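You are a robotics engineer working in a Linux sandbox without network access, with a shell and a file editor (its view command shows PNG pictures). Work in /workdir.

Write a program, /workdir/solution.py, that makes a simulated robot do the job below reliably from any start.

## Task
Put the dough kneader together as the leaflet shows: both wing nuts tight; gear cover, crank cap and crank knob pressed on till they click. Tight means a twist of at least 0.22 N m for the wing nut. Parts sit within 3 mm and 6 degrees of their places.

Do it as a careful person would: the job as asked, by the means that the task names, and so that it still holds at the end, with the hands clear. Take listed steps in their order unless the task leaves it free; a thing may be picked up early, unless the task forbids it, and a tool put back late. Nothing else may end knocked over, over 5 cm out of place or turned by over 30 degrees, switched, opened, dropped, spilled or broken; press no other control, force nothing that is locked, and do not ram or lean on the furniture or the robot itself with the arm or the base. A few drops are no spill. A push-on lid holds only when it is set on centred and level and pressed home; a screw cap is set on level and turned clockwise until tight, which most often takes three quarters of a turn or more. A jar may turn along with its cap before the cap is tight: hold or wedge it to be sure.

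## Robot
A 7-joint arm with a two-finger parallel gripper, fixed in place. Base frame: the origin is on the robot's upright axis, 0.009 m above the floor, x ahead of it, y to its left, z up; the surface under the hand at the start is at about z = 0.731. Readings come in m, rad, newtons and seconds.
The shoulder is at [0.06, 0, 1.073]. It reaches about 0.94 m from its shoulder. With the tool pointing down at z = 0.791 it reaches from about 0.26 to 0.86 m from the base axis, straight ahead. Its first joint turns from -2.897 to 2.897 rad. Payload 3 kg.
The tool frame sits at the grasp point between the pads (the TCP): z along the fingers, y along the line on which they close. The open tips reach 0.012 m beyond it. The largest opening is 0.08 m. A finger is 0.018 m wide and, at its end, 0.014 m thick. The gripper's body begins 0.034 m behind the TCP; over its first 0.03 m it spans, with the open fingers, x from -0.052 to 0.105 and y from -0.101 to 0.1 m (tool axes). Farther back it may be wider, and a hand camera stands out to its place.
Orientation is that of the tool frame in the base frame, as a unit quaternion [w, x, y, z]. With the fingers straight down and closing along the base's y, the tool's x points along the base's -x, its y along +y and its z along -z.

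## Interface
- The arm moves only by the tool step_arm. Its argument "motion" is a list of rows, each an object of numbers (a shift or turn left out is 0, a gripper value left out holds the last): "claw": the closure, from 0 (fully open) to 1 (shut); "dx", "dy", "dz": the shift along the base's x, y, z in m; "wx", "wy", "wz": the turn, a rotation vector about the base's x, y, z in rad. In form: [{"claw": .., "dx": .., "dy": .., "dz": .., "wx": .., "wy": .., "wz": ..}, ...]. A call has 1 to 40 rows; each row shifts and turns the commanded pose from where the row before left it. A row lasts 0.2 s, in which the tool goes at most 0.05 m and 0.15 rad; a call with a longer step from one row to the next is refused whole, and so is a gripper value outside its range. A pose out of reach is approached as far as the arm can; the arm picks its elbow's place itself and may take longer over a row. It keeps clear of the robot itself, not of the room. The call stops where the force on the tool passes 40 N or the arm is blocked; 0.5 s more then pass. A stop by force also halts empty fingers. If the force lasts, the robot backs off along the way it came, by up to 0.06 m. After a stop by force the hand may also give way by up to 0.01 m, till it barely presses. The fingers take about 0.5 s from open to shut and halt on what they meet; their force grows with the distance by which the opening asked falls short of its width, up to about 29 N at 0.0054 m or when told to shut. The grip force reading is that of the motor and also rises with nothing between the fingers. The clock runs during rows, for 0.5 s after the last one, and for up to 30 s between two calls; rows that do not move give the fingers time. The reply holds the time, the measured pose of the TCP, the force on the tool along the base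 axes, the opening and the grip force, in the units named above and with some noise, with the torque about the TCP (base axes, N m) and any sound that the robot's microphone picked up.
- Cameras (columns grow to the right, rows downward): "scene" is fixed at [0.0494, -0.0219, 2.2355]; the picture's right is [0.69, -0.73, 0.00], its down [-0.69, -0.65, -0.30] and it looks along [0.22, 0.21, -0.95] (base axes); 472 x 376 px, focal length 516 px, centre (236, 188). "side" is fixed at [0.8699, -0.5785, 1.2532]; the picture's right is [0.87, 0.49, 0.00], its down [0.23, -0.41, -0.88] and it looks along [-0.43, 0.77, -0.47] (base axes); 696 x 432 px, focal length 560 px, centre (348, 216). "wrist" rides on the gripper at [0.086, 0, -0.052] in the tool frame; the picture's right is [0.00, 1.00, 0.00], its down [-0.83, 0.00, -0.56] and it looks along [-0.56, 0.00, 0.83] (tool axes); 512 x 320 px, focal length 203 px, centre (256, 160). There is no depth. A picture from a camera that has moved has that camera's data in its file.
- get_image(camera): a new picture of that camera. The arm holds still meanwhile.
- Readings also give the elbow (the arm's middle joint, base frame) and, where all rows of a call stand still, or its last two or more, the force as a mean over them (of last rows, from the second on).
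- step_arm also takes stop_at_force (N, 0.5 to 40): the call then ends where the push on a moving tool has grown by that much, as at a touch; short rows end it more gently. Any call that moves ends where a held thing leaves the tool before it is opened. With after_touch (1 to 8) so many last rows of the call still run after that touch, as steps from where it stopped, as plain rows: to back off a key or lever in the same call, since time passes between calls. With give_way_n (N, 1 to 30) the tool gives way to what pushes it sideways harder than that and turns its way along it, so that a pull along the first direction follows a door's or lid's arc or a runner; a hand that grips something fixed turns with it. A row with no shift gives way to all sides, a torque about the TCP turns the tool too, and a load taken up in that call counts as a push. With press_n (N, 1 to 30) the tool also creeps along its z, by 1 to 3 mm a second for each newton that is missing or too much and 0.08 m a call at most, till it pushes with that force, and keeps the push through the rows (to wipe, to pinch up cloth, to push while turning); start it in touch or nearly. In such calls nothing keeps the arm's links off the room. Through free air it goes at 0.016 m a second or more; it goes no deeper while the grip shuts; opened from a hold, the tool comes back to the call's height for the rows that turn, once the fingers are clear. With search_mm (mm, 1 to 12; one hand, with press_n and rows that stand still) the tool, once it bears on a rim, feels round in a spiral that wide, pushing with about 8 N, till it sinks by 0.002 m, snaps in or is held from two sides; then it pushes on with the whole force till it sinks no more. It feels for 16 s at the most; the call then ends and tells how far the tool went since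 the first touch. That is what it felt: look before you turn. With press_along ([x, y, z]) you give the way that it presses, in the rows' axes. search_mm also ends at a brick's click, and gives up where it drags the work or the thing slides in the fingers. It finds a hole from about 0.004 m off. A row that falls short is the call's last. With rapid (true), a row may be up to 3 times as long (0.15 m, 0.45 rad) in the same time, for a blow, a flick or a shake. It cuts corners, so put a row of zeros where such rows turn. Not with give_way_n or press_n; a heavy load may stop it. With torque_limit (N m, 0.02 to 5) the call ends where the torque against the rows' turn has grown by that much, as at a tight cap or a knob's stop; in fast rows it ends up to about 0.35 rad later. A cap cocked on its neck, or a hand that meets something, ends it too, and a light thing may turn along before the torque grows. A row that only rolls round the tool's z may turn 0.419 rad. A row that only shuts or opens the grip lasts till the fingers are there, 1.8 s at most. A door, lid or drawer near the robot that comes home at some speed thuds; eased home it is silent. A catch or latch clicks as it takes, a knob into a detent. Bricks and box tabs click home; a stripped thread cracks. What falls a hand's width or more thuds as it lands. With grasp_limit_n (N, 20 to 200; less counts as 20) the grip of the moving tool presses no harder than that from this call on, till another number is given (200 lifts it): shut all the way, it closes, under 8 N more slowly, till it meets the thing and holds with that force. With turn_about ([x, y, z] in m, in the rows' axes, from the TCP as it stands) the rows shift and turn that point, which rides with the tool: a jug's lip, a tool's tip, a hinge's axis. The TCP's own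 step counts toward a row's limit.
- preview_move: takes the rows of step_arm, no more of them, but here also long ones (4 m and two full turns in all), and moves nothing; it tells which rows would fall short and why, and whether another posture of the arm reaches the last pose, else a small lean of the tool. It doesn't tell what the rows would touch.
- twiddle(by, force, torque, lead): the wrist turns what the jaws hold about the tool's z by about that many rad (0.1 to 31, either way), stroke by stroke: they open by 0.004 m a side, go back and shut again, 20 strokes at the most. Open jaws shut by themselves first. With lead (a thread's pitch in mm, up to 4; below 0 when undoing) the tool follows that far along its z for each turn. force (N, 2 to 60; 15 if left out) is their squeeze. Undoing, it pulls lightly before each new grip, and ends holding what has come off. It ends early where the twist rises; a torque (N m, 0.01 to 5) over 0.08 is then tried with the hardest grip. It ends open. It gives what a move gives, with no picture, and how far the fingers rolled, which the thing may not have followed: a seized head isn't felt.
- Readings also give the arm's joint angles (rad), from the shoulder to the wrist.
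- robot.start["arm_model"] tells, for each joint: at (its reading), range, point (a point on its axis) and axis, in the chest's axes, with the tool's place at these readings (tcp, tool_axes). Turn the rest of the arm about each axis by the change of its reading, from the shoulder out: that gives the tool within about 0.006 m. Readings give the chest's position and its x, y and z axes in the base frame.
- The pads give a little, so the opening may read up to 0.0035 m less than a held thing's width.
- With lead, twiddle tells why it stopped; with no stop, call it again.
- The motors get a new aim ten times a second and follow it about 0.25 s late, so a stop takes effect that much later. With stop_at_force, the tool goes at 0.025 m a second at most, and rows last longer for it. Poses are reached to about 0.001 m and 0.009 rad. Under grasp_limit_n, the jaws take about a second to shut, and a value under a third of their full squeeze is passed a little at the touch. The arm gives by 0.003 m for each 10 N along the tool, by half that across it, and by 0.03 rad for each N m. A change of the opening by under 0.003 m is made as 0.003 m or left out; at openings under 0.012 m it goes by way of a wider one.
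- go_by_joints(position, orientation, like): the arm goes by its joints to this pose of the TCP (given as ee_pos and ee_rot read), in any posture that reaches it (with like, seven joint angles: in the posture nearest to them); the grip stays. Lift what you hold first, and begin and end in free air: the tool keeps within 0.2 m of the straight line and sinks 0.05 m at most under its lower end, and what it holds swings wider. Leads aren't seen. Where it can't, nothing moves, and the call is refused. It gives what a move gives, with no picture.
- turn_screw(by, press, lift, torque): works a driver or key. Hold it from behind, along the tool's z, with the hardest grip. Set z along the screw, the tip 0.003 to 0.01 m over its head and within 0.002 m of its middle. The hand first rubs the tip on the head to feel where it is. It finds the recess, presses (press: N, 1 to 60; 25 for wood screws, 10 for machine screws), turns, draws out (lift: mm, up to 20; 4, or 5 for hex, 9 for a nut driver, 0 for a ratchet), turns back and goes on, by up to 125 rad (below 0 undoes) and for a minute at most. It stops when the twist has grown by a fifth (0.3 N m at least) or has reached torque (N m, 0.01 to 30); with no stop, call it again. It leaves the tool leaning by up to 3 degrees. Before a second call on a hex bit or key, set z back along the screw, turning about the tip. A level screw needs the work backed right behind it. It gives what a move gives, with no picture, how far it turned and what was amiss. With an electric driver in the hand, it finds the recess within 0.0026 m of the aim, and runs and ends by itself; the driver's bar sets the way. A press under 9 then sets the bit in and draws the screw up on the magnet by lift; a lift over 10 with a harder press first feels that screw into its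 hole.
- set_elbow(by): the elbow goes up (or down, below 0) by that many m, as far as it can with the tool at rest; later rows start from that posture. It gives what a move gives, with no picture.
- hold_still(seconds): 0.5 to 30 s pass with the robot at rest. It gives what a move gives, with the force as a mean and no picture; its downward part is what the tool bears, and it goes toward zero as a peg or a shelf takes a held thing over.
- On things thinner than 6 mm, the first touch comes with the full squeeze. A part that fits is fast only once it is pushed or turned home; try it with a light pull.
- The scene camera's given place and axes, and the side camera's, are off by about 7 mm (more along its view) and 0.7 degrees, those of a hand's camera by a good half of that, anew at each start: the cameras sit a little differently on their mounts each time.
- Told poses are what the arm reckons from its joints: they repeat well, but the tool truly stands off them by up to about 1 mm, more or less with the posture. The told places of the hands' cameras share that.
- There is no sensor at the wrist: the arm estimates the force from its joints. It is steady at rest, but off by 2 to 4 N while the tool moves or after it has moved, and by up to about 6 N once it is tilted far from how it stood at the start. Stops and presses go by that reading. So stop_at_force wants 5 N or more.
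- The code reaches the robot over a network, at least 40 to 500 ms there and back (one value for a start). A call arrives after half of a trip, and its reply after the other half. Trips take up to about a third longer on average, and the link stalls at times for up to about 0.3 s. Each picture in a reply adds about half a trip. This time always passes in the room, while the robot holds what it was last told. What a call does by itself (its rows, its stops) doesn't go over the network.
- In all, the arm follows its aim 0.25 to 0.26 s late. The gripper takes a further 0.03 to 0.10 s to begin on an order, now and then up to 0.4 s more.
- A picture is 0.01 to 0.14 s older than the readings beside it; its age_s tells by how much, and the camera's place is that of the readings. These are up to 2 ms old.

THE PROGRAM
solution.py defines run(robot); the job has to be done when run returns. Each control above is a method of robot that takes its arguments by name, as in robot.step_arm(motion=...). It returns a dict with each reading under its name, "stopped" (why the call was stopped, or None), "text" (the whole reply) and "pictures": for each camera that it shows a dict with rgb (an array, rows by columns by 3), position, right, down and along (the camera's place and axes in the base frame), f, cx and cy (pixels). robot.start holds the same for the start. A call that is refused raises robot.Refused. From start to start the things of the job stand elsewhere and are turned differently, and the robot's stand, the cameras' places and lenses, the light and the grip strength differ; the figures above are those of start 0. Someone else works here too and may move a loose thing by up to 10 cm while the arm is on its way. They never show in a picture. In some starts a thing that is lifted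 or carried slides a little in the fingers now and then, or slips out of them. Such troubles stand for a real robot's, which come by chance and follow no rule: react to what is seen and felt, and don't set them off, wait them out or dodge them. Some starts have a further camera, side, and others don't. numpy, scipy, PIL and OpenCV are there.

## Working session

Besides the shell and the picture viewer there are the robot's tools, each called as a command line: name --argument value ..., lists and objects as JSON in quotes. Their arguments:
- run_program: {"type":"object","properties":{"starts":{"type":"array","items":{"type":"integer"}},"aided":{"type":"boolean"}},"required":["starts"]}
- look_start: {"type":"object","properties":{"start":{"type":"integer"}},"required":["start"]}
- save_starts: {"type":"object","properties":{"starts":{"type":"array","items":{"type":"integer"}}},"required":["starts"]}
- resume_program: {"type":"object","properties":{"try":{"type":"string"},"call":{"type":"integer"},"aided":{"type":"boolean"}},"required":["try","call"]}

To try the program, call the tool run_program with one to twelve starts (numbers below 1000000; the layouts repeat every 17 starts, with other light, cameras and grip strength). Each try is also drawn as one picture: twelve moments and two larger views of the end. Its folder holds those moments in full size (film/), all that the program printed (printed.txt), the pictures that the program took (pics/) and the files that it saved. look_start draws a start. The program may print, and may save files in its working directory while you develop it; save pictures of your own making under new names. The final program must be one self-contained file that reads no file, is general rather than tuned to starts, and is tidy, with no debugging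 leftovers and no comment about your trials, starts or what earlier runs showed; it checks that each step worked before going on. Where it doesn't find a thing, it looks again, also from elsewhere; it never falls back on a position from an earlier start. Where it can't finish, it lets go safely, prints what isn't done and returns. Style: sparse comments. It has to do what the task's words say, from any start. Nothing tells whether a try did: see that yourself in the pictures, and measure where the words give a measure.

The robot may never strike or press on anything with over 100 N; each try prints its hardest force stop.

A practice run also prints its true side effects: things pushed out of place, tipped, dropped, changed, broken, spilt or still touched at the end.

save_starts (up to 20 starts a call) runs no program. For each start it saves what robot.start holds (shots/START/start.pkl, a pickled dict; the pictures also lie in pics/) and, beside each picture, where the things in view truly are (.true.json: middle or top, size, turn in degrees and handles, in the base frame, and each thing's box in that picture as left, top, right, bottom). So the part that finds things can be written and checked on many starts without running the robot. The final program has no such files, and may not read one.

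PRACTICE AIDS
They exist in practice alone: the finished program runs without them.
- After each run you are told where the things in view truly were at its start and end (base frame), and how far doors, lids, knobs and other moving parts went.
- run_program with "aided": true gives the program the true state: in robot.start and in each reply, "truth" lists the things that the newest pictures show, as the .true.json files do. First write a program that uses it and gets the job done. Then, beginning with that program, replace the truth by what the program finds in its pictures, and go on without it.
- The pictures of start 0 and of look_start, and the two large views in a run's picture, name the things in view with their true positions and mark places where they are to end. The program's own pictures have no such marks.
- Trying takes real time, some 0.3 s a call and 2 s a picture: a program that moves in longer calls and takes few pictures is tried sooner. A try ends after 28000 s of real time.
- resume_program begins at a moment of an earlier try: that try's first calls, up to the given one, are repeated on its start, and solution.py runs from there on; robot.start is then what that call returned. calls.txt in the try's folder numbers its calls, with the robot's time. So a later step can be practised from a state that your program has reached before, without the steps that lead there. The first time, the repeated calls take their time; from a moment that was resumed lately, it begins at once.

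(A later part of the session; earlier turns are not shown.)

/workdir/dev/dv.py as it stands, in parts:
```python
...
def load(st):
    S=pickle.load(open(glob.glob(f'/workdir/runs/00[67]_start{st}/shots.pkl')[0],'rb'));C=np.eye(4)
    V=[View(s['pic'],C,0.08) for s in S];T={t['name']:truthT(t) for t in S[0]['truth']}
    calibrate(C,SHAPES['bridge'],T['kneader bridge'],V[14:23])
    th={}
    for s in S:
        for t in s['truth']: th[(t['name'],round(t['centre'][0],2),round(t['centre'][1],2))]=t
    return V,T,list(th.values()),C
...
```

```bash
cd /workdir && cat src/d_vision.py src/e_find.py
```

```text
# ---------------------------------------------------------------- pictures and fitting

SLOPE_UNIT = np.float32(1 / 32)


def box_corners(low, high):
    return np.array([(x, y, z) for x in (low[0], high[0]) for y in (low[1], high[1]) for z in (low[2], high[2])])


def finger_boxes(opening):
    """Boxes (hand frame) round the pads and fingers."""
    half = opening / 2 / MM
    one = [((-9.5, half - 0.5, -12), (9.5, half + 14.5, 9)), ((-10.5, half + 2, 9), (10.5, half + 21, 20)),
           ((-11, half, 20), (11, half + 27, 45))]
    other = [((a[0], -b[1], a[2]), (b[0], -a[1], b[2])) for a, b in one]
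    return np.array(one + other) * MM


def sample(image, uv):
    flat = uv.reshape(-1, 1, 2) if uv.ndim == 2 else uv
    values = cv2.remap(image, flat.astype(np.float32), None, cv2.INTER_LINEAR)
    return values[:, 0] if uv.ndim == 2 else values


class View:
    """A picture with its camera; correction is shared by all pictures of one camera."""

    def __init__(self, picture, correction, opening=None):
        axes = np.c_[picture["right"], picture["down"], picture["along"]]
        self.told = pose(picture["position"], Rotation.from_matrix(axes).as_rotvec())
        self.hand = self.told @ inv(MOUNT)
        self.correction, self.f = correction, picture["f"]
        self.centre = vec(picture["cx"], picture["cy"]) - 0.5
        self.rgb = np.ascontiguousarray(picture["rgb"], np.uint8)
        self.free = np.zeros(self.rgb.shape[:2], np.uint8)
        self.free[3:-3, 3:-3] = 255
        self.covers, self.tints, self._shadows = [], {}, {}
        r, g, b = cv2.split(self.rgb.astype(np.float32))
        image = cv2.GaussianBlur(cv2.merge([(r + g + b) / 3, (r - g) * 0.7, ((r + g) / 2 - b) * 0.6]), (0, 0), 0.6)
        self.slopes = [cv2.Scharr(image, cv2.CV_32F, 1 - k, k).astype(np.int16) for k in (0, 1)]
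        if opening is not None:
            self.free[-14:] = 0
            for low, high in finger_boxes(opening):
                uv = self.project(apply(self.hand, box_corners(low - 0.7 * MM, high + 0.7 * MM)))
                cv2.fillConvexPoly(self.free, cv2.convexHull(np.round(uv).astype(np.int32)), 0)

    @property
    def camera(self):
        return self.told @ self.correction

    def unexplained(self):
        """The free pixels that show no known thing."""
        mask = self.free.copy()
        for shape, T in self.covers:
            if T.tobytes() not in self._shadows:
                self._shadows[T.tobytes()] = np.flatnonzero(cv2.dilate(silhouette(self, [(shape, T)]), np.ones((3, 3))))
            mask.flat[self._shadows[T.tobytes()]] = 0
        return mask

    def project(self, points):
        local = apply(inv(self.camera), points)
        return local[..., :2] / np.maximum(local[..., 2:], 0.005) * self.f + self.centre

    def on_level(self, uv, z):
        camera = self.camera
        rays = np.c_[(uv - self.centre) / self.f, np.ones(len(uv))] @ camera[:3, :3].T
        return camera[:3, 3] + rays * ((z - camera[2, 3]) / np.minimum(rays[:, 2:], -1e-3))


class Outline:
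    """The edges of a shape that one view shows."""
    WEAK = 2.5

    def __init__(self, shape, T, view, most=2000):
        self.view = view
        eye = view.camera[:3, 3]
        points, tangents = shape.edges(apply(inv(T), eye), most)
        world = apply(T, points)
        keep = sample(view.free, view.project(world)) == 255 if len(points) else np.zeros(0, bool)
        for other, place in view.covers:
            if keep.any():
                keep[keep] = ~other.hides(apply(inv(place), world[keep]), apply(inv(place), eye))
        self.points, self.tangents = points[keep], tangents[keep]

    def draw(self, T):
        uv = self.view.project(apply(T, self.points))
        way = self.view.project(apply(T, self.points + self.tangents * 1e-4)) - uv
        length = norm(way)
        return uv, unit(way)[:, ::-1] * (1, -1), length / max(length.max(), 1e-9)

    def strength(self, uv, normals):
        """Gradient across the edge, and from 0 to 1 how much it looks like one."""
        gx, gy = (sample(slope, uv) * SLOPE_UNIT for slope in self.view.slopes)
        nx, ny = normals[..., :1].astype(np.float32), normals[..., 1:].astype(np.float32)
        across, along = ((gx * nx + gy * ny) ** 2).sum(-1), ((gy * nx - gx * ny) ** 2).sum(-1)
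        return np.sqrt(across), across / (across + 4 * along + self.WEAK ** 2)

    def support(self, T, aside):
        uv, normals, weight = self.draw(T)
        return (self.strength(uv + aside, normals)[1] * weight).sum(), weight.sum()

    def search(self, T, reach):
        self.uv, self.normals, self.weight = self.draw(T)
        steps = np.arange(-np.ceil(reach) - 1, np.ceil(reach) + 1.5)
        slope, quality = self.strength(self.uv[:, None] + steps[:, None] * self.normals[:, None], self.normals[:, None])
        before, here, after = slope[:, :-2], slope[:, 1:-1], slope[:, 2:]
        peak = (here > before) & (here >= after)
        self.offsets = steps[1:-1] + peak * 0.5 * (after - before) / np.maximum(2 * here - before - after, 1e-6)
        self.quality = quality[:, 1:-1] * peak

    def pull(self, T, sigma):
        """Jacobians for the shape's and the camera's twist, residuals and weights."""
        relative = inv(self.view.camera) @ T
        local = apply(relative, self.points)
        flat = local[:, :2] / local[:, 2:]
        moved = ((flat * self.view.f + self.view.centre - self.uv) * self.normals).sum(1)
        gaps = self.offsets - moved[:, None]
        votes = self.quality * np.exp(-0.5 * (gaps / sigma) ** 2)
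        total = votes.sum(1) + 1e-9
        grade = np.c_[self.normals, -(self.normals * flat).sum(1)] * self.view.f / local[:, 2:]
        own = grade @ relative[:3, :3]
        return (np.c_[own, np.cross(self.points, own)], -np.c_[grade, np.cross(local, grade)],
                (votes * gaps).sum(1) / total, self.weight * total / (total + 0.25))


def outlines(shape, T, views):
    return [line for line in (Outline(shape, T, view) for view in views) if len(line.points) > 5]


def match(lines, T, aside=0):
    """From 0 to 1: how much of the expected edges the pictures show."""
    found, expected = np.sum([(0, 1e-6)] + [line.support(T, aside) for line in lines], 0)
    return found / expected


def fit(shape, T, views, slack, sigmas=(2.5, 1.5, 1.0, 0.7), about=None):
    """Moves T till the edges agree. slack is the doubt (mm, degrees) along the axes of the frame about."""
    pivot = np.eye(4) if about is None else inv(T) @ about
    carry = np.kron(np.eye(2), pivot[:3, :3])
    carry[:3, 3:] = np.cross(pivot[:3, 3], pivot[:3, :3].T).T
    prior = 1 / (vec(*slack) * np.repeat((MM, np.pi / 180), 3) + 1e-7) ** 2
    first, lines = T @ pivot, []
    for stage, sigma in enumerate(sigmas):
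        if stage % 2 == 0:
            lines = outlines(shape, T, views)
        for line in lines:
            line.search(T, 2.5 * sigma)
        for _ in range(4):
            drift = inv(first) @ T @ pivot
            H, g = np.diag(prior), -prior * np.r_[drift[:3, 3], turn_of(drift)]
            for line in lines:
                J, _, gap, weight = line.pull(T, sigma)
                J, weight = J @ carry, weight * 0.2 / sigma ** 2
                H, g = H + (J.T * weight) @ J / 1.5, g + J.T @ (weight * gap)
            step = np.linalg.solve(H, g)
            T = T @ pivot @ pose(step[:3], step[3:]) @ inv(pivot)
    return T, match(lines, T)


def calibrate(correction, shape, T, views):
    """Fits the camera's seat, in place, together with the pose of a level thing."""
    for sigma in (8, 5, 3, 2, 1, 0.7, 0.7):
        prior = sigma ** 2 * np.r_[1, 1, 1, 1e9, 1e9, 1, np.full(3, 2e5), np.full(3, 1e5)]
        lines = outlines(shape, T, views)
        for line in lines:
            line.search(T, 2.5 * sigma)
        for _ in range(5):
            H, g = np.diag(prior), -prior * np.r_[np.zeros(6), correction[:3, 3], turn_of(correction)]
            for line in lines:
                own, seat, gap, weight = line.pull(T, sigma)
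                J = np.c_[own, seat]
                H, g = H + (J.T * weight) @ J, g + J.T @ (weight * gap)
            steps = 1.5 * np.linalg.solve(H, g).reshape(2, 2, 3)
            T, correction[:] = T @ pose(*steps[0]), correction @ pose(*steps[1])
    return standing(T[:3, 3], yaw_of(T))


# ---------------------------------------------------------------- searching pictures

def ramp(values, low, high):
    return np.clip((values - low) / (high - low), 0, 1)


def level_grid(frame, xs, ys, cell):
    x, y = np.meshgrid(np.arange(*xs, cell), np.arange(*ys, cell))
    return apply(frame, np.dstack([x, y, 0 * x])).astype(np.float32)


def hue_of(view):
    """How warm, how yellow and how light each pixel is."""
    r, g, b = cv2.split(np.log(cv2.GaussianBlur(view.rgb, (0, 0), 0.6) + np.float32(8)))
    return cv2.merge([r - g, g - b, np.maximum(np.maximum(r, g), b) - np.median(g[::4, ::4])])


def tint_map(view, tint):
    """From 0 to 1 for each pixel: how well its colour agrees with the tint."""
    if tint not in view.tints:
        warm, yellow, light = cv2.split(hue_of(view))
        if tint == "red":
            agrees = ramp(warm - yellow, 0.15, 0.35) * ramp(warm, 0.2, 0.45)
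        elif tint == "brass":
            agrees = ramp(yellow - warm, 0.15, 0.35) * ramp(yellow, 0.3, 0.5)
        elif tint == "blue":
            agrees = ramp(-yellow, 0.05, 0.25) * ramp(-warm, 0.15, 0.35)
        elif tint == "black":
            agrees = ramp(-light, -0.3, 0.5) * ramp(-np.hypot(warm - 0.06, yellow - 0.06) - 0.2 * light, -0.24, -0.1)
        elif tint == "edgy":
            agrees = ramp(cv2.GaussianBlur(np.sqrt(sum(((slope * SLOPE_UNIT) ** 2).sum(-1) for slope in view.slopes)).clip(0, 20), (0, 0), 2.2), 2, 8)
        else:
            agrees = ramp(-np.hypot(warm - 0.06, 0.7 * (yellow - 0.08)), -0.22, -0.1)
            agrees = agrees * ramp(light, -0.3, 0.2) if tint == "white" else 0.3 + 0.7 * agrees
        view.tints[tint] = (agrees * 255).astype(np.uint8)
    return view.tints[tint] / np.float32(255)


def silhouette(view, placed):
    mask = np.zeros_like(view.free)
    for shape, T in placed:
        faces = apply(T, shape.faces)
        ahead = (apply(inv(view.camera), faces)[..., 2] > 0.02).all(1)
        for face in np.round(view.project(faces[ahead]) * 8).astype(np.int32):
            cv2.fillConvexPoly(mask, face, 255, cv2.LINE_8, 3)
    return mask


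def worth(view, points):
    """How well the view shows these places: near and steep is best."""
    way = view.camera[:3, 3] - points
    return (sample(view.free, view.project(points)) == 255) * np.maximum(way[..., 2], 0) / norm(way) ** 3


def best_views(views, kind, place, count):
    around = place + at_height(polygon(kind.span, 6), 0)
    merits = [worth(view, np.r_[around, [place]]).sum() for view in views]
    return [views[k] for k in np.argsort(merits)[::-1][:count] if merits[k] > 0]


def ridges(image, half):
    """What belongs to straight lines that are longer than twice half."""
    strokes = [cv2.line(np.zeros((2 * half + 1,) * 2, np.uint8), half - end, half + end, 1)
               for end in np.round(polygon(half, 32)[:16]).astype(int)]
    return np.max([cv2.morphologyEx(image, cv2.MORPH_OPEN, stroke) for stroke in strokes], 0)


def likely_places(kind, views, grid, rest=np.eye(4)):
    """The places of a level grid above which the kind's tint shows in all views, best first, and how well."""
    cell, heights = norm(grid[0, 1] - grid[0, 0]), apply(rest, kind.spots)[:, 2] + kind.floors.mean()
    total, weights = np.zeros((2, len(heights)) + grid.shape[:2])
    for view in views:
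        agrees, unexplained = tint_map(view, kind.tint), view.unexplained()
        if kind.tint in ("white", "steel", "black") and kind.blob < 25 * MM:
            agrees = agrees * tint_map(view, "edgy")
        for k, height in enumerate(heights):
            uv = view.project(grid + UP * height)
            known = sample(unexplained, uv) < 128
            weight = worth(view, grid + UP * height) * np.where(known, 0.2, 1)
            share = cv2.GaussianBlur(sample(agrees, uv) * ~known, (0, 0), 0.5 * kind.blob / cell)
            total[k] += weight * np.sqrt(share)
            weights[k] += weight
    shares = (total / (weights + 3)) ** 2
    blobs = [share - cv2.GaussianBlur(share, (0, 0), 1.5 * kind.span / cell) for share in shares]
    merit = np.prod(np.maximum(blobs, 0), 0) ** (1 / len(heights))
    merit -= ridges(merit.astype(np.float32), int(max(1.6 * kind.size, 0.022) / cell))
    peaks = (merit == maximum_filter(merit, int(2 * kind.blob / cell) + 3)) & (merit > 0.01)
    peaks &= norm(grid[..., :2] - SHOULDER[:2]) < 0.97
    order = np.argsort(-merit[peaks])
    return grid[peaks][order], merit[peaks][order]


def edge_maps(view, low, high, slop):
    """For eight directions: whether an edge lies within slop pixels, in a window of the picture."""
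    gx, gy = (slope[low[1]:high[1], low[0]:high[0]] * SLOPE_UNIT for slope in view.slopes)
    xx, xy, yy = ((a * b).sum(-1) for a, b in ((gx, gx), (gx, gy), (gy, gy)))
    maps = []
    for angle in np.arange(8) * np.pi / 8:
        c, s = np.float32(heading(angle)[:2])
        across = xx * c * c + 2 * xy * c * s + yy * s * s
        quality = across / (4 * (xx + yy) - 3 * across + 16)
        maps.append(cv2.GaussianBlur(cv2.dilate(quality, np.ones((2 * int(slop) + 1,) * 2)), (0, 0), 0.4 + slop / 2))
    maps = np.array(maps)
    return maps - 0.5 * maps.mean(0)


def scan(kind, poses, shifts, views, slop):
    """Tries every pose at every shift and gives each pose at its best shift, best first."""
    totals, counts = np.zeros((len(poses), len(shifts))), np.full(len(poses), 8.0)
    middle = apply(poses[0], kind.middle)
    room = box_corners(middle + shifts.min(0) - kind.size, middle + shifts.max(0) + kind.size)
    for view in views:
        corners = np.clip(view.project(room), 0, view.free.shape[::-1]).astype(int)
        low, high = corners.min(0), corners.max(0)
        if (high - low).min() < 6:
            continue
        maps = edge_maps(view, low, high, slop * view.f / norm(view.camera[:3, 3] - middle))
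        for k, T in enumerate(poses):
            line = Outline(kind.shape, T, view, most=140)
            if len(line.points) > 5:
                _, normals, weight = line.draw(T)
                ways = np.round(np.arctan2(normals[:, 1], normals[:, 0]) * 8 / np.pi).astype(int) % 8
                uv = view.project(apply(T, line.points) + shifts[:, None])
                uv = np.clip(uv - low + 0.5, 0, high - low - 1).astype(int)
                totals[k] += maps[ways, uv[..., 1], uv[..., 0]] @ weight
                counts[k] += weight.sum()
    return [pose(shifts[totals[k].argmax()]) @ poses[k] for k in np.argsort(-totals.max(1) / counts)]


def tint_share(kind, T, views):
    masks = [(silhouette(view, [(kind.shape, T)]) & view.free) > 0 for view in views]
    return sum(tint_map(view, kind.tint)[mask].sum() for view, mask in zip(views, masks)) / (np.sum(masks) + 1)


def merit_of(kind, T, views):
    """Near 1 where the pictures show this kind at T."""
    lines = outlines(kind.shape, T, views)
    chance = np.median([match(lines, T, aside) for aside in polygon(24, 6)])
    edges = (match(lines, T) - 0.6 * chance) / kind.typical
    askew = min(abs(norm(tilt_of(T)) - norm(tilt_of(rest))) for rest in kind.rests)
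    return edges * ramp(tint_share(kind, T, views), -0.2, 0.35) * ramp(askew, 1.3, 0.35) * (1 if T[2, 2] > 0.9 else 0.92)


def evidence(kind, T, views):
    """Grows with every edge that the pose explains and shrinks with every one that it makes up."""
    return sum(np.dot(line.support(T, 0), (1, -0.3)) for line in outlines(kind.shape, T, views))


def refine(kind, T, views, blur):
    about = pose(apply(T, kind.middle))
    rough, tries = np.geomspace(blur, 1.5, 2 + int(blur / 2)), []
    for tilt, bonus in ((0, 0.02), (15, 0)):
        moved, _ = fit(kind.shape, T, views, (15, 15, 9, tilt, tilt, 15), rough, about)
        moved, edges = fit(kind.shape, moved, views, (4, 4, 3, tilt / 3, tilt / 3, 9), (1.5, 1, 0.7, 0.7), about)
        tries.append((moved, edges + bonus))
    T, _ = max(tries, key=second)
    return T, merit_of(kind, T, views)


def identify(kind, place, views, rest):
    """The best pose of the kind, resting in that way near a place on the table, and its merit."""
    rest = pose(-apply(rest, kind.middle) * (1, 1, 0)) @ rest
    views = best_views(views, kind, place + apply(rest, kind.middle), 4)
    span = norm(apply(rest, kind.shape.cloud)[:, :2]).max()
    step = max(span / 14, 1.3 * MM)
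    period = kind.period if abs(rest[2, 2]) > 0.999 else TURN
    turns = max(1, int(np.ceil(period * span / step / 2.5)))
    poses = [standing(place, k * period / turns) @ rest for k in range(turns)]
    across = np.arange(-10, 11) * step
    shifts = np.array([(x, y, z) for x in across for y in across for z in kind.floors])
    best = scan(kind, poses, shifts, views, step / 2)[:2]
    return max((refine(kind, T, views, 2 + step / 2 / MM) for T in best), key=second)


def levelled(kind, T, views):
    """The pose in close views; a tilt that is too small to be seen counts as none."""
    T, _ = fit(kind.shape, T, views, (2, 2, 2, 3, 3, 3 if kind.period else 0), (1.5, 1, 0.7, 0.7))
    if norm(tilt_of(T)) * kind.size > 0.7 * MM:
        return T
    level = standing(apply(T, kind.middle), yaw_of(T)) @ pose(-kind.middle)
    return fit(kind.shape, level, views, (1, 1, 1, 0, 0, 3 if kind.period else 0), (1, 0.7))[0]


def keyed(kind, T, views):
    """Turns a toothed wheel by whole teeth till its hexagon agrees."""
    shape = HEXES[kind.name]
    tries = [fit(shape, T @ spin(angle), views, (0.2, 0.2, 0.2, 0, 0, 15)) for angle in np.arange(4) * TURN / 24]
    seen = yaw_of(inv(T) @ max(tries, key=second)[0])
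    log('   keyed', np.degrees(wrap(seen - np.arange(0, 3.1, kind.period), TURN / 6)), np.array([m for _, m in tries]))
    return T @ spin(min(np.arange(0, 3.1, kind.period), key=lambda angle: abs(wrap(seen - angle, TURN / 6))))


def depth_in(mask):
    return cv2.distanceTransform(mask.astype(np.uint8), cv2.DIST_L2, 3) * Ground.CELL


def opened(mask, r):
    """The mask without what is narrower than a disc of radius r."""
    return mask & (depth_in(depth_in(mask) < r) < 1.4 * r)


class Ground:
    """A map round the base: bare table, wooden boards and foreign things such as the leaflet."""
    CELL, BOARD = 3 * MM, 8 * MM

    def __init__(self, frame):
        self.grid = level_grid(frame, (-0.62, 0.66), (-0.26, 0.46), self.CELL)
        self.frame = standing(self.grid[0, 0], yaw_of(frame))
        self.behind = apply(inv(frame), self.grid)[..., 1] > 0
        self.mess = self.boards = self.foreign = np.zeros_like(self.behind)
        self.fence = np.zeros((0, 3))

    def chart(self, views):
        uvs = [view.project(self.grid) for view in views]
        weights = np.array([worth(view, self.grid) for view in views])
        seen = weights.any(0)
        weights *= [sample(view.unexplained(), uv) == 255 for view, uv in zip(views, uvs)]
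        weights /= weights.sum(0) + 1e-6
        hues = np.array([sample(hue_of(view), uv)[..., :2] for view, uv in zip(views, uvs)])
        means = (hues * weights[..., None]).sum(0)[weights.any(0)]
        warm, yellow = np.moveaxis(hues - np.median(means[means[:, 0] < np.quantile(means[:, 0], 0.4)], 0), -1, 0)
        bare = (weights * ((abs(warm - yellow) < 0.19) & (abs(warm) < 0.19))).sum(0)
        wood = (weights * ((abs(warm - 0.48) < 0.22) & (abs(yellow - 0.26) < 0.16))).sum(0)
        self.foreign = opened((bare + wood < 0.3) & (weights.any(0) | ~seen), 0.03) & self.behind
        off_table, off_wood = ~opened(bare > 0.4, 0.006), ~opened(wood > 0.4, 0.006)
        self.boards = (depth_in(off_wood) < depth_in(off_table)) & ~opened(off_wood, 0.05)
        outline = cv2.convexHull(cv2.findNonZero(np.uint8(opened(bare > 0.4, 0.012))))
        inland = depth_in(np.pad(cv2.fillConvexPoly(np.zeros(bare.shape, np.uint8), outline, 1), 1))[1:-1, 1:-1]
        edges = sum(weight * sample(tint_map(view, "edgy"), uv) for view, uv, weight in zip(views, uvs, weights))
        self.mess = edges + ramp(bare + wood, 0.6, 0) + 0.15 * self.boards + 9 * np.exp(-inland / 0.008)
        heights = np.minimum(3 * depth_in(self.foreign), 0.25)
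        rim = self.foreign & (heights < 0.25)
        self.fence = (self.grid + heights[..., None] * UP)[::2, ::4][rim[::2, ::4]]

    def at(self, layer, points):
        cells = np.round(apply(inv(self.frame), points)[..., 1::-1] / self.CELL).astype(int)
        return layer[tuple(np.moveaxis(np.clip(cells, 0, np.array(layer.shape) - 1), -1, 0))]

    def floor(self, points):
        return self.frame[2, 3] + self.BOARD * self.at(self.boards, points)
```

```bash
cd /workdir && cat dev/harness.py tmp/full.py tmp/sab.py tmp/sab1.py dev/dv.py dev/lg.sh tmp/g6.py; grep -n -A18 "^def leaving_pose" bak/src_025/h_handle.py
```

```text
# ======== development harness
import pickle as _pk, time as _tm, re as _re, os as _os, resource as _rs
np.set_printoptions(precision=2,suppress=True,linewidth=200)
_LOG=open('log.txt','w')
def log(*a): print(*a,file=_LOG,flush=True)
def show(T): return f"{T[:3,3]*1000} yaw {np.degrees(yaw_of(T)):.1f} tilt {np.degrees(tilt_of(T)[:2]).round(1)}"
def extra(a): return ' | '.join(l for l in a.text.split('\n') if l.split(':')[0] not in ('t','ee_pos','ee_rot','ft_force','mean force','ft_torque','grip_width','grasp_force','joint angles','elbow','chest position','chest axes','stops so far') and not l.startswith('joints allow'))
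class Spy:
    def __init__(s,robot,n=0): s._r=robot;s.start=robot.start;s.Refused=robot.Refused;s.n=n;s.p=0;s.f=open('texts.txt','w')
    def __getattr__(s,name):
        fn=getattr(s._r,name)
        def call(**kw):
            o=fn(**kw);s.n+=1;s.p+=name=='get_image'
            print('#',s.n,name,{k:(len(v) if k=='motion' else v) for k,v in kw.items()},'\n',o.get('text'),file=s.f,flush=True)
            for l in o.get('text','').split('\n'):
                if 'sound' in l or 'heard' in l: log('   SOUND',s.n,l)
            return o
        return call
def save_state(b,tag):
    n=b.arm.robot.n
    d={k:v for k,v in vars(b).items() if k in ('table','stations')}
    _pk.dump(dict(**(dict(ground=vars(b.ground)) if tag=='survey' else {}),n=n,d=d,seat=b.arm.seat,aim=b.arm.aim,things=[{k:v for k,v in vars(t).items() if k!='kind'} for t in b.things]),open(f'state_{tag}.pkl','wb'))
    log('== state',tag,'call',n,'pic',b.arm.robot.p,'t',b.arm.reply['t'],'cpu %.0f'%_tm.process_time(),'MB',_rs.getrusage(0).ru_maxrss//1024,_tm.strftime('%H:%M:%S'))
def load_state(robot,run,tag,first=None):
    d=_pk.load(open(f'/workdir/runs/{run}/state_{tag}.pkl','rb'));b=Job(Spy(robot,d['n']));b.arm.seat[:]=d['seat'];b.arm.aim=d['aim']
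    b.ground=Ground(np.eye(4));vars(b.ground).update(_pk.load(open(f'/workdir/runs/{first or run}/state_survey.pkl','rb'))['ground']);vars(b).update(d['d'])
    for t,v in zip(b.things,d['things']): vars(t).update(v)
    return b
def steps(b,first=0,last=99):
    for k in range(first,min(last+1,len(STEPS))):
        log('STEP',k,STEPS[k].name);b.mount(*STEPS[k:k+2]);save_state(b,k)
_run=run
def run(robot):
    try: _run(Spy(robot))
    except Exception:
        import traceback;log('FAILED',traceback.format_exc())
def ticket(tag):
    for k in range(99):
        try: _os.makedirs(f'/workdir/tmp/tickets/{tag}_{k}');return k
        except FileExistsError: pass
def get(b,t,s):
    for _ in range(6):
        try:
            if b.held: b.put_down(b.obstacles())
            return b.fetch(t,[(shift(z=w.loose)@g,w.toll) for w in s.ways() for g in b.goals(s)[0]])
        except Trouble as e: b.recover(e)
    raise Lost('gave up')
def sabotage(b,names,rng,limit):
    for i,n in enumerate(names):
        if b.arm.reply['t']>limit: break
        t=b.part(n,False);s=next(s for s in STEPS if s.name==n)
        log('STEP',i,n)
        try:
            get(b,t,s);a=b.arm
            way=unit((b.base.middle-t.middle)*(1,1,0))
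            a.rise(rng.uniform(.03,.1),.03)
            T=pose(way*.02)@a.aim@pose(turn=rng.normal(0,.1,3))
            a.line(reachable(T));a.loaded=False
            a.follow([reachable(pose(way*.012*k)@a.aim) for k in (1,2)],min(a.width+.012,.08))
            b.recover(Trouble('DROP'));t0=a.reply['t']
            get(b,t,s)
            log('TROUBLE none: RECOVERED in %.0f s'%(a.reply['t']-t0),show(b.hold))
            b.put_down(b.obstacles())
            if t.fallen: b.locate(t)
        except Trouble as e:
            log('TROUBLE FATAL',e)
            try: b.recover(Trouble('x'));b.retire()
            except Trouble: pass
        save_state(b,i)
def sab_run(robot,tag,plans,limit):
    try:
        k=ticket(tag);b=Job(Spy(robot));b.survey();save_state(b,'survey');b.gather();save_state(b,-1)
        sabotage(b,plans[k%len(plans)].split(),np.random.default_rng(k),limit)
    except Exception:
        import traceback;log('FAILED',traceback.format_exc())
def run(robot): sab_run(robot,'a',['washer nut cover cap','nut knob washer pinion','cover pinion nut crank','cap crank washer dripper','gear dripper nut knob','washer cover bush blade'],620)
import os;os.environ['OMP_NUM_THREADS']='1';os.environ['OPENBLAS_NUM_THREADS']='1'
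import sys,glob,pickle,time;sys.path.insert(0,'/workdir/dev')
from mont import mont
for f in sorted(glob.glob('/workdir/src/*.py')): exec(compile(open(f).read(),f,'exec'))
np.set_printoptions(precision=2,suppress=True,linewidth=200)
def show(T): return f"{T[:3,3]*1000} yaw {np.degrees(yaw_of(T)):.1f} tilt {np.degrees(norm(tilt_of(T))):.1f}"
def over(shape,T,v,size=380,pad=1.15,draw=True,focus=None):
    uv=v.project(apply(T,shape.cloud if focus is None else focus));c=(uv.min(0)+uv.max(0))/2;h=max((uv.max(0)-uv.min(0)).max()/2*pad,8);k=size/2/h
    M=np.array([[-k,0,size/2+k*c[0]],[0,-k,size/2+k*c[1]]])
    im=cv2.warpAffine(v.rgb[:,:,::-1].copy(),M,(size,size),flags=cv2.INTER_CUBIC)
    if draw:
        o=Outline(shape,T,v)
        for p in v.project(apply(T,o.points)):
            q=M@[*p,1];cv2.circle(im,(int(q[0]*16),int(q[1]*16)),12,(255,0,255),-1,cv2.LINE_AA,4)
    return im
def truthT(t): return standing(vec(*t['centre'][:2],t['foot_top_z'][0]),np.radians(t['yaw']))
STARTS=[0,1,2,3,4,5,6,7,8,9,10,11,12,13,15,16]
def load(st):
    S=pickle.load(open(glob.glob(f'/workdir/runs/00[67]_start{st}/shots.pkl')[0],'rb'));C=np.eye(4)
    V=[View(s['pic'],C,0.08) for s in S];T={t['name']:truthT(t) for t in S[0]['truth']}
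    calibrate(C,SHAPES['bridge'],T['kneader bridge'],V[14:23])
    th={}
    for s in S:
        for t in s['truth']: th[(t['name'],round(t['centre'][0],2),round(t['centre'][1],2))]=t
    return V,T,list(th.values()),C
NAMES={'dough blade':'blade','post washer':'washer','steel pinion':'pinion','water dripper':'dripper','gear cover':'cover','brass bush':'bush','large gear':'gear','breaker rod':'rod','drive shaft':'shaft','pillar sleeve':'sleeve','kneader base':'base','kneader crank':'crank','kneader bowl':'bowl','kneader bridge':'bridge','wing nut':'nut','crank knob':'knob','crank cap':'cap'}
def truth_parts(th):
    out=[]
    for t in th:
        n=NAMES[t['name']];c=SHAPES[n].cloud;m=(c.min(0)+c.max(0))/2;T=truthT(t)@shift(-m[0],-m[1])
        if not any(a==n and norm(T[:3,3]-b[:3,3])<.01 for a,b,_ in out): out.append((n,T,t))
    return out
import json
cv2.setNumThreads(1)
def pic(f):
    j=json.load(open(f[:-4]+'.json'));j['rgb']=cv2.imread(f)[:,:,::-1];return j
def pics(run): return sorted(glob.glob(f'/workdir/runs/{run}/pics/*_wrist.png'),key=lambda f:int(f.split('/')[-1].split('_')[0]))
from pm import picfile
def log(*a): print(*a)
class R0: start=dict(ee_pos=[.4,.2,1.05],ee_rot=[0,0,1,0],ft_force=[0,0,0],ft_torque=[0,0,0],grip_width=.08)
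def state(run,tag,first=None):
    d=pickle.load(open(f'/workdir/runs/{run}/state_{tag}.pkl','rb'));b=Job(R0);b.arm.seat[:]=d['seat']
    vars(b).update(pickle.load(open(f'/workdir/runs/{first or run}/state_survey.pkl','rb'))['d']);vars(b).update(d['d'])
    for t,v in zip(b.things,d['things']): vars(t).update(v)
    return b
import re
def survey_views(run):
    C=np.eye(4);fs=[f for f in pics(run) if not f.endswith('/000_wrist.png')][:18];V=[View(pic(f),C,0.08) for f in fs]
    v=[float(x) for x in re.findall(r'-?\d+\.?\d*',open(f'/workdir/runs/{run}/log.txt').readline())]
    f=bearing(vec(*v[:3])/1000)-np.pi/2
    return V,calibrate(C,SHAPES['base'],standing(vec(*v[:3])/1000,f+wrap(np.radians(v[3])-f,np.pi)),V),C
def restore(d,b=None):
    b=b or Job(R0);b.arm.seat[:]=d['seat'];vars(b).update(d['d'])
    if 'ground' in d: b.ground=Ground(np.eye(4));vars(b.ground).update(d['ground'])
    for t,v in zip(b.things,d['things']): vars(t).update(v)
    return b
def stock(st): return restore(pickle.load(open(f'/workdir/tmp/stock{st}.pkl','rb')))
def state(run,tag,first=None): return restore(pickle.load(open(f'/workdir/runs/{run}/state_{tag}.pkl','rb')),restore(pickle.load(open(f'/workdir/runs/{first or run}/state_survey.pkl','rb'))))
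def rel(b,T): return show(inv(b.base.T)@T)
#!/bin/bash
# lg.sh RUN 'pattern' N [exclude]
grep -A${3:-40} -m1 "$2" /workdir/runs/$1/log.txt | grep -v "${4:-review base\|review bridge\|in place\|keyed}" | sed 's/  */ /g; s/\[ /[/g; s/ tilt \[-\?0\. -\?0\.\]//; s/stopped in row/stop/; s/: the force on the tool//' | cut -c1-${W:-125}
exec(open('/workdir/dev/dv.py').read())
# dry planning of the whole job
L=[];log=lambda *a:L.append(' '.join(map(str,a)))
def down(b,t,g,points):
    b.held,b.hold=t,g.hold;b.arm.hand=g.hand;b.arm.width=g.width;X=b.free_spot(points);b.held=None;t.set_downs+=1
    print('    ',L[-2][8:],'|',L[-1][:70])
    t.T=standing(X[:3,3],yaw_of(X));t.T=b.grounded(t)
for st in eval(sys.argv[1]):
    b=stock(st);print('##',st);t0=time.time()
    to_come=np.vstack([apply(b.nominal(s),SHAPES[s.name].cloud) for s in STEPS[:6]])
    for t in b.things:
        points=thinned(np.r_[b.obstacles(t),to_come])
        for _ in range(3):
            if t.kind.name in ("base","bowl",*TIPPY) or b.handy(t,points): break
            g,_=b.choose_grasp(t,[],b.obstacles(t))
            if g is None: print('   NO GRASP',t.kind.name,rel(b,t.T));break
            down(b,t,g,points)
    for s in STEPS:
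        t=b.part(s.name,False);goals=[(shift(z=w.loose)@g,w.toll) for w in s.ways() for g in b.goals(s)[0]]
        for _ in range(3):
            g,d=b.choose_grasp(t,goals,b.obstacles(t))
            if g is None:
                b.travel=b.arm.line=lambda *a,**k:0
                try: b.drag(t);print(t.kind.name,L[-1]);continue
                except Trouble as e: print('   NO GRASP at step',e,rel(b,t.T));break
            if d:
                if float(L[-1].split()[2])>11: print('   dear',L[-1])
                break
            print('  via');down(b,t,g,b.obstacles(t))
        t.T,t.fitted=b.goals(s)[0][0],True
    print('  %.0fs'%(time.time()-t0),flush=True)
65:def leaving_pose(thing, hold):
66-    """The best pose in which a hand can leave its load on the level z = 0, and how far from good it is."""
67-    kind, hands = thing.kind, np.r_[TILTS, [hold[:3, :3].T]]
68-    hand_ups = hands[:, 2]
69-    ups = hand_ups @ hold[:3, :3]
70-    bottoms = (ups @ kind.shape.cloud.T).min(1)
71-    drops = np.zeros(len(hands))
72-    for boxes, gap in ((finger_boxes(0.04), 1 * MM), (BODY, 12 * MM)):
73-        low = (boxes * hand_ups[:, None, None]).min(2).sum(2).min(1)
74-        drops = np.maximum(drops, gap - low + hand_ups @ hold[:3, 3] + bottoms)
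75-    wanted = 1.2 if kind.name in ("dripper", "rod") else 0
76-    costs = (abs(np.arccos(ups[:, 2].clip(-1, 1)) - wanted) + (drops / (0.025 + 0.008 * thing.set_downs)) ** 2
77-             + 0.2 * abs(hand_ups[:, 1]) + 9 * (hand_ups[:, 2] < 0.5))
78-    k = costs.argmin()
79-    T = pose(turn=Rotation.from_matrix(hands[k] @ hold[:3, :3]).as_rotvec())
80-    return pose((*-apply(T, kind.middle)[:2], drops[k] - bottoms[k])) @ T, costs[k]
81-
82-
83-class Handler(Bench):
```

```bash
cd /workdir && cat dev/sum.sh dev/stat.py; ls runs | tr '\n' ' '; for r in runs/02[0-5]*; do awk -v r=$(basename $r) '/^STEP/{s=$3} /TROUBLE the part slipped/{printf "%s:%s ", r, s}' $r/log.txt 2>/dev/null; done
```

```text
#!/bin/bash
# summary of runs
for d in "$@"; do echo "## $(basename $d): $(grep '== state' $d/log.txt | tail -1 | cut -c4-)"; awk '/^STEP/{s=$2" "$3} /^TROUBLE|^ALL DONE|thud|crack/{print "   ["s"] "substr($0,1,110)}' $d/log.txt | uniq -c | head -${N:-8}; grep -A99 FAILED $d/log.txt | grep -v '^$' | tail -1 | cut -c1-150; done
import sys,re,glob,collections,numpy as np
np.set_printoptions(precision=1,suppress=True,linewidth=200)
D=collections.defaultdict(list);I=collections.defaultdict(list)
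num=lambda s:[float(x) for x in re.findall(r'-?\d+\.?\d*(?:e-?\d+)?',s)]
for d in sys.argv[1:]:
    n=0
    for l in open(d+'/log.txt'):
        w=l.split()
        if l.startswith('STEP'): n=0
        if w[:1]==['lower']: n+=1
        if w[:1]==['PLACED']: D[w[1]].append(num(l)+[n]);n=0
        if w[:2]==['in','place']: v=num(l);I[w[2]].append((v[-1],np.hypot(*v[:2])))
for k,v in D.items():
    v=np.array(v);q=lambda a:np.percentile(a,(0,50,100))
    print(f'{k:8s} n{len(v)} xy max {np.hypot(v[:,0],v[:,1]).max():.1f} z {q(v[:,2])} tilt {q(v[:,3])[1:]} merit min {v[:,4].min():.2f} lowers {np.sort(v[:,5])[-4:].astype(int)} | inplace {np.sort([x[0] for x in I[k]])[:2].tolist()} {np.sort([x[1] for x in I[k]])[-2:]}')
print('base',np.sort([x[0] for x in I['base']])[:4].tolist(),np.sort([x[1] for x in I['base']])[-4:])
002_start1 003_start0 004_start0 005_start1 006_start0 006_start13 006_start2 006_start6 007_start1 007_start10 007_start11 007_start12 007_start15 007_start16 007_start3 007_start4 007_start5 007_start7 007_start8 007_start9 008_start14 008_start4 009_start4 010_start4 011_start4 012_start4 013_start4 014_start4 015_start4 016_start4 017_start4 018_start4 019_start4 020_start4 021_start4 022_start4 023_start0 023_start1 023_start11 023_start12 023_start13 023_start15 023_start2 023_start3 023_start5 023_start6 023_start7 023_start8 024_start4 025_start0 025_start10 025_start11 025_start12 025_start13 025_start14 025_start15 025_start16 025_start3 025_start4 025_start5 025_start9 026_start17 026_start18 026_start19 026_start20 026_start21 026_start22 026_start23 026_start24 026_start25 026_start26 026_start27 026_start30 027_start0 021_start4:cover 023_start1:cover 023_start5:cover 023_start5:rod 025_start0: 025_start0:shaft 025_start0:blade 025_start12:sleeve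 025_start15:bridge 025_start15:washer 025_start5:rod 025_start9:blade 025_start9:bush 025_start9:bush 025_start9:cover 025_start9:cover 
```

```bash
cd /workdir && python3 - <<'E'
import pickle,glob,numpy as np
np.set_printoptions(precision=4,suppress=True)
d=pickle.load(open(glob.glob('shots/0/start.pkl')[0],'rb'))
print(d.keys());print(d['arm_model'])
E
cat dev/calls.py
```

```text
dict_keys(['stopped', 'text', 't', 'ee_pos', 'ee_rot', 'ft_force', 'ft_torque', 'grip_width', 'grasp_force', 'joint angles', 'elbow', 'chest position', 'chest axes', 'pictures', 'arm_model'])
{'at': [0.52761, -0.21572, 0.00593, 2.36702, 0.00175, 0.99047, 0.53233], 'range': [[-2.86234, 2.86234], [-1.72788, 1.72788], [-2.86234, 2.86234], [0.10472, 3.03687], [-2.86234, 2.86234], [-0.57596, 3.12414], [-3.64774, 2.07694]], 'point': [[0.06, 0.0, 0.0], [0.06, 0.0, 0.0], [0.0015, -0.0341, 0.3087], [0.0709, 0.0069, 0.3263], [0.3865, 0.1931, 0.1848], [0.3865, 0.1931, 0.1848], [0.4623, 0.2378, 0.0778]], 'axis': [[0.0, 0.0, 1.0], [-0.5035, 0.864, 0.0], [-0.185, -0.1078, 0.9768], [-0.5085, 0.8611, -0.0013], [0.7204, 0.4246, -0.5484], [-0.5077, 0.8615, 0.0002], [-0.0001, 0.0001, -1.0]], 'slides': [False, False, False, False, False, False, False], 'tcp': [0.4623, 0.2378, -0.0222], 'tool_axes': [[-1.0, -0.0002, 0.0001], [-0.0002, 1.0, 0.0001], [-0.0001, 0.0001, -1.0]]}
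import sys,re
c=open('/workdir/runs/'+sys.argv[1]+'/texts.txt').read()[2:].split('\n# ')
for y in c:
    if int(sys.argv[2])<=int(y.split()[0])<=int(sys.argv[3]):
        print(re.sub(r"[{}']|step_arm |motion': |ee_pos: |ft_force: |grip_width: ",'',' '.join(l.strip() for l in y.split('\n') if re.match(r'\d|ee_pos|grip_w|heard|stopped|ft_force|the |out of',l)))[:170])
```

```bash
cd /workdir && for r in runs/021_start4 runs/023_start1 runs/023_start5 runs/025_start{0,12,15,5,9}; do awk -v r=$(basename $r) '/^STEP/{s=$3} /TROUBLE the part slipped/{print r, s; f=2} f&&/rescan|  grasp/{print "     " substr($0,1,120); f--}' $r/log.txt 2>/dev/null; done | sed 's/  */ /g'
```

```text
021_start4 cover
 rescan cover [161.83 79.37 31.97] yaw 92.6 tilt [ 4. -89.9] 0.21
 grasp cover 60.0 None False
023_start1 cover
 grasp cover -0.6 [ 10. 0. -28.] yaw -180.0 tilt [0. 0.] cost 0.5 roll 2.00 lean 0 True
 grasp dripper -0.9 [ 0. -0. -46.5] yaw 5.6 tilt [ 0. -0.] cost 0.4 roll -0.38 lean 0 True
023_start5 cover
 rescan cover [210.7 100.95 7.38] yaw 12.5 tilt [-0. -0.] 1.07
 grasp cover -0.5 [ 10. 0. -28.] yaw -180.0 tilt [-0. 0.] cost 0.7 roll 2.20 lean 0 True
023_start5 rod
 rescan rod [-199.78 -62.04 4.25] yaw -133.7 tilt [-62. 59.2] 0.84
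 rescan rod [-199.86 -62.45 4.45] yaw -133.5 tilt [-62.9 59.7] 0.88
025_start0 
 grasp pinion -2.1 [ 0. -0. -33.] yaw -180.0 tilt [ 0. -0.] cost 0.0 roll 2.77 lean 0 w 15 True
 grasp bowl -2.1 [ -0. -65.14 -97.37] yaw -95.1 tilt [ 9.7 -0. ] cost 0.0 roll 0.80 lean 11 w 4 True
025_start0 shaft
 rescan shaft [-154.98 4.29 10.97] yaw 95.7 tilt [92.3 9.2] 0.92 [0.92 0.16 0.92]
 grasp shaft 55.4 [-100.61 0.76 -47.22] yaw -150.0 tilt [ 0. 71.5] cost 35.3 roll 2.85 lean 20 w 10 False
025_start0 blade
 rescan blade [-420.26 -128.95 7.2 ] yaw 58.4 tilt [6.5 3.4] 1.03 [1.03 1.03 0.24 0.26 0.23 0.27 0.24]
 grasp blade -0.7 [ 0. 0. -49.] yaw -105.0 tilt [ 0. -0.] cost 0.0 roll 0.44 lean 7 w 22 True
025_start12 sleeve
 rescan sleeve [-204.48 50.34 7.55] yaw 40.0 tilt [0. 0.] 1.14 [1.13 1.14 0.26]
 grasp sleeve -1.6 [ -0. -0. -98.] yaw -63.5 tilt [ 0. -0.] cost 0.0 roll -0.09 lean 0 w 20 True
025_start15 bridge
 rescan bridge [ 78.88 -45.77 152.35] yaw -146.1 tilt [-161.2 -39.7] 0.27 [0.12 0.17 0.15 0.21 0.16 0.15 0.27]
 rescan bridge [391.5 -10.39 19.91] yaw 90.4 tilt [ 0. -0.] 0.98 [0.98 0.98 0.87 0.34 0.34 0.87 0.58]
025_start15 washer
 rescan washer [ 194.59 -114.3 8.03] yaw 102.3 tilt [0. 0.] 1.10 [1.1 1.1]
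 grasp washer 11.4 [ 0. -0. -13.45] yaw 3.5 tilt [0. 0.] cost 12.9 roll 0.78 lean 0 w 16 True
025_start5 rod
 rescan rod [-269.76 -125.26 8.62] yaw 41.5 tilt [0. 0.] 1.05 [1.05 1.05 0.32]
 grasp rod -1.1 [ -0. 0. -83.] yaw -108.0 tilt [0. 0.] cost 0.0 roll 0.54 lean 0 w 18 True
025_start9 blade
 rescan blade [-179.17 -168.48 7.33] yaw 71.8 tilt [5.6 5.1] 1.01 [1.01 1.01 0.22 0.25 0.21 0.23 0.27]
 grasp blade -0.6 [ -0. 0. -49.] yaw -105.0 tilt [0. 0.] cost 0.0 roll 0.94 lean 7 w 22 True
025_start9 bush
 rescan bush [309.51 -29.21 8.29] yaw 44.5 tilt [ 0. -0.] 1.04 [1.04 1.04 0.46 0.42 0.49]
 grasp bush -0.5 [ -0. -0. -21.] yaw -87.0 tilt [ 0. -0.] cost 0.0 roll 1.08 lean 0 w 26 True
025_start9 bush
 rescan bush [307.49 -27.85 8.26] yaw 53.2 tilt [ 0. -0.] 1.04 [1.04 1.02 0.41 0.4 0.44]
 grasp bush -0.3 [ 0. -0. -21.] yaw -82.4 tilt [0. 0.] cost 0.0 roll 1.15 lean 0 w 26 True
025_start9 cover
 rescan cover [-30.98 -0.08 132.7 ] yaw -1.0 tilt [ 0. -0.] 0.13 [0.11 0.13 0.09 0.07 0.1 0.1 0.11]
 rescan cover [214.15 96.55 7.67] yaw 8.2 tilt [0. 0.] 1.07 [1.07 1.07 0.39 0.28 0.54 0.28 0.39]
025_start9 cover
 rescan cover [ 5.24 0.52 134.49] yaw -0.3 tilt [ 3.1 -9.7] 0.14 [0.14 0.12 0.11 0.09 0.09 0.08 0.08]
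 rescan cover [213.88 100.84 7.91] yaw 5.1 tilt [ 0. -0.] 1.06 [1.06 1.06 0.39 0.34 0.52 0.34 0.39]
```

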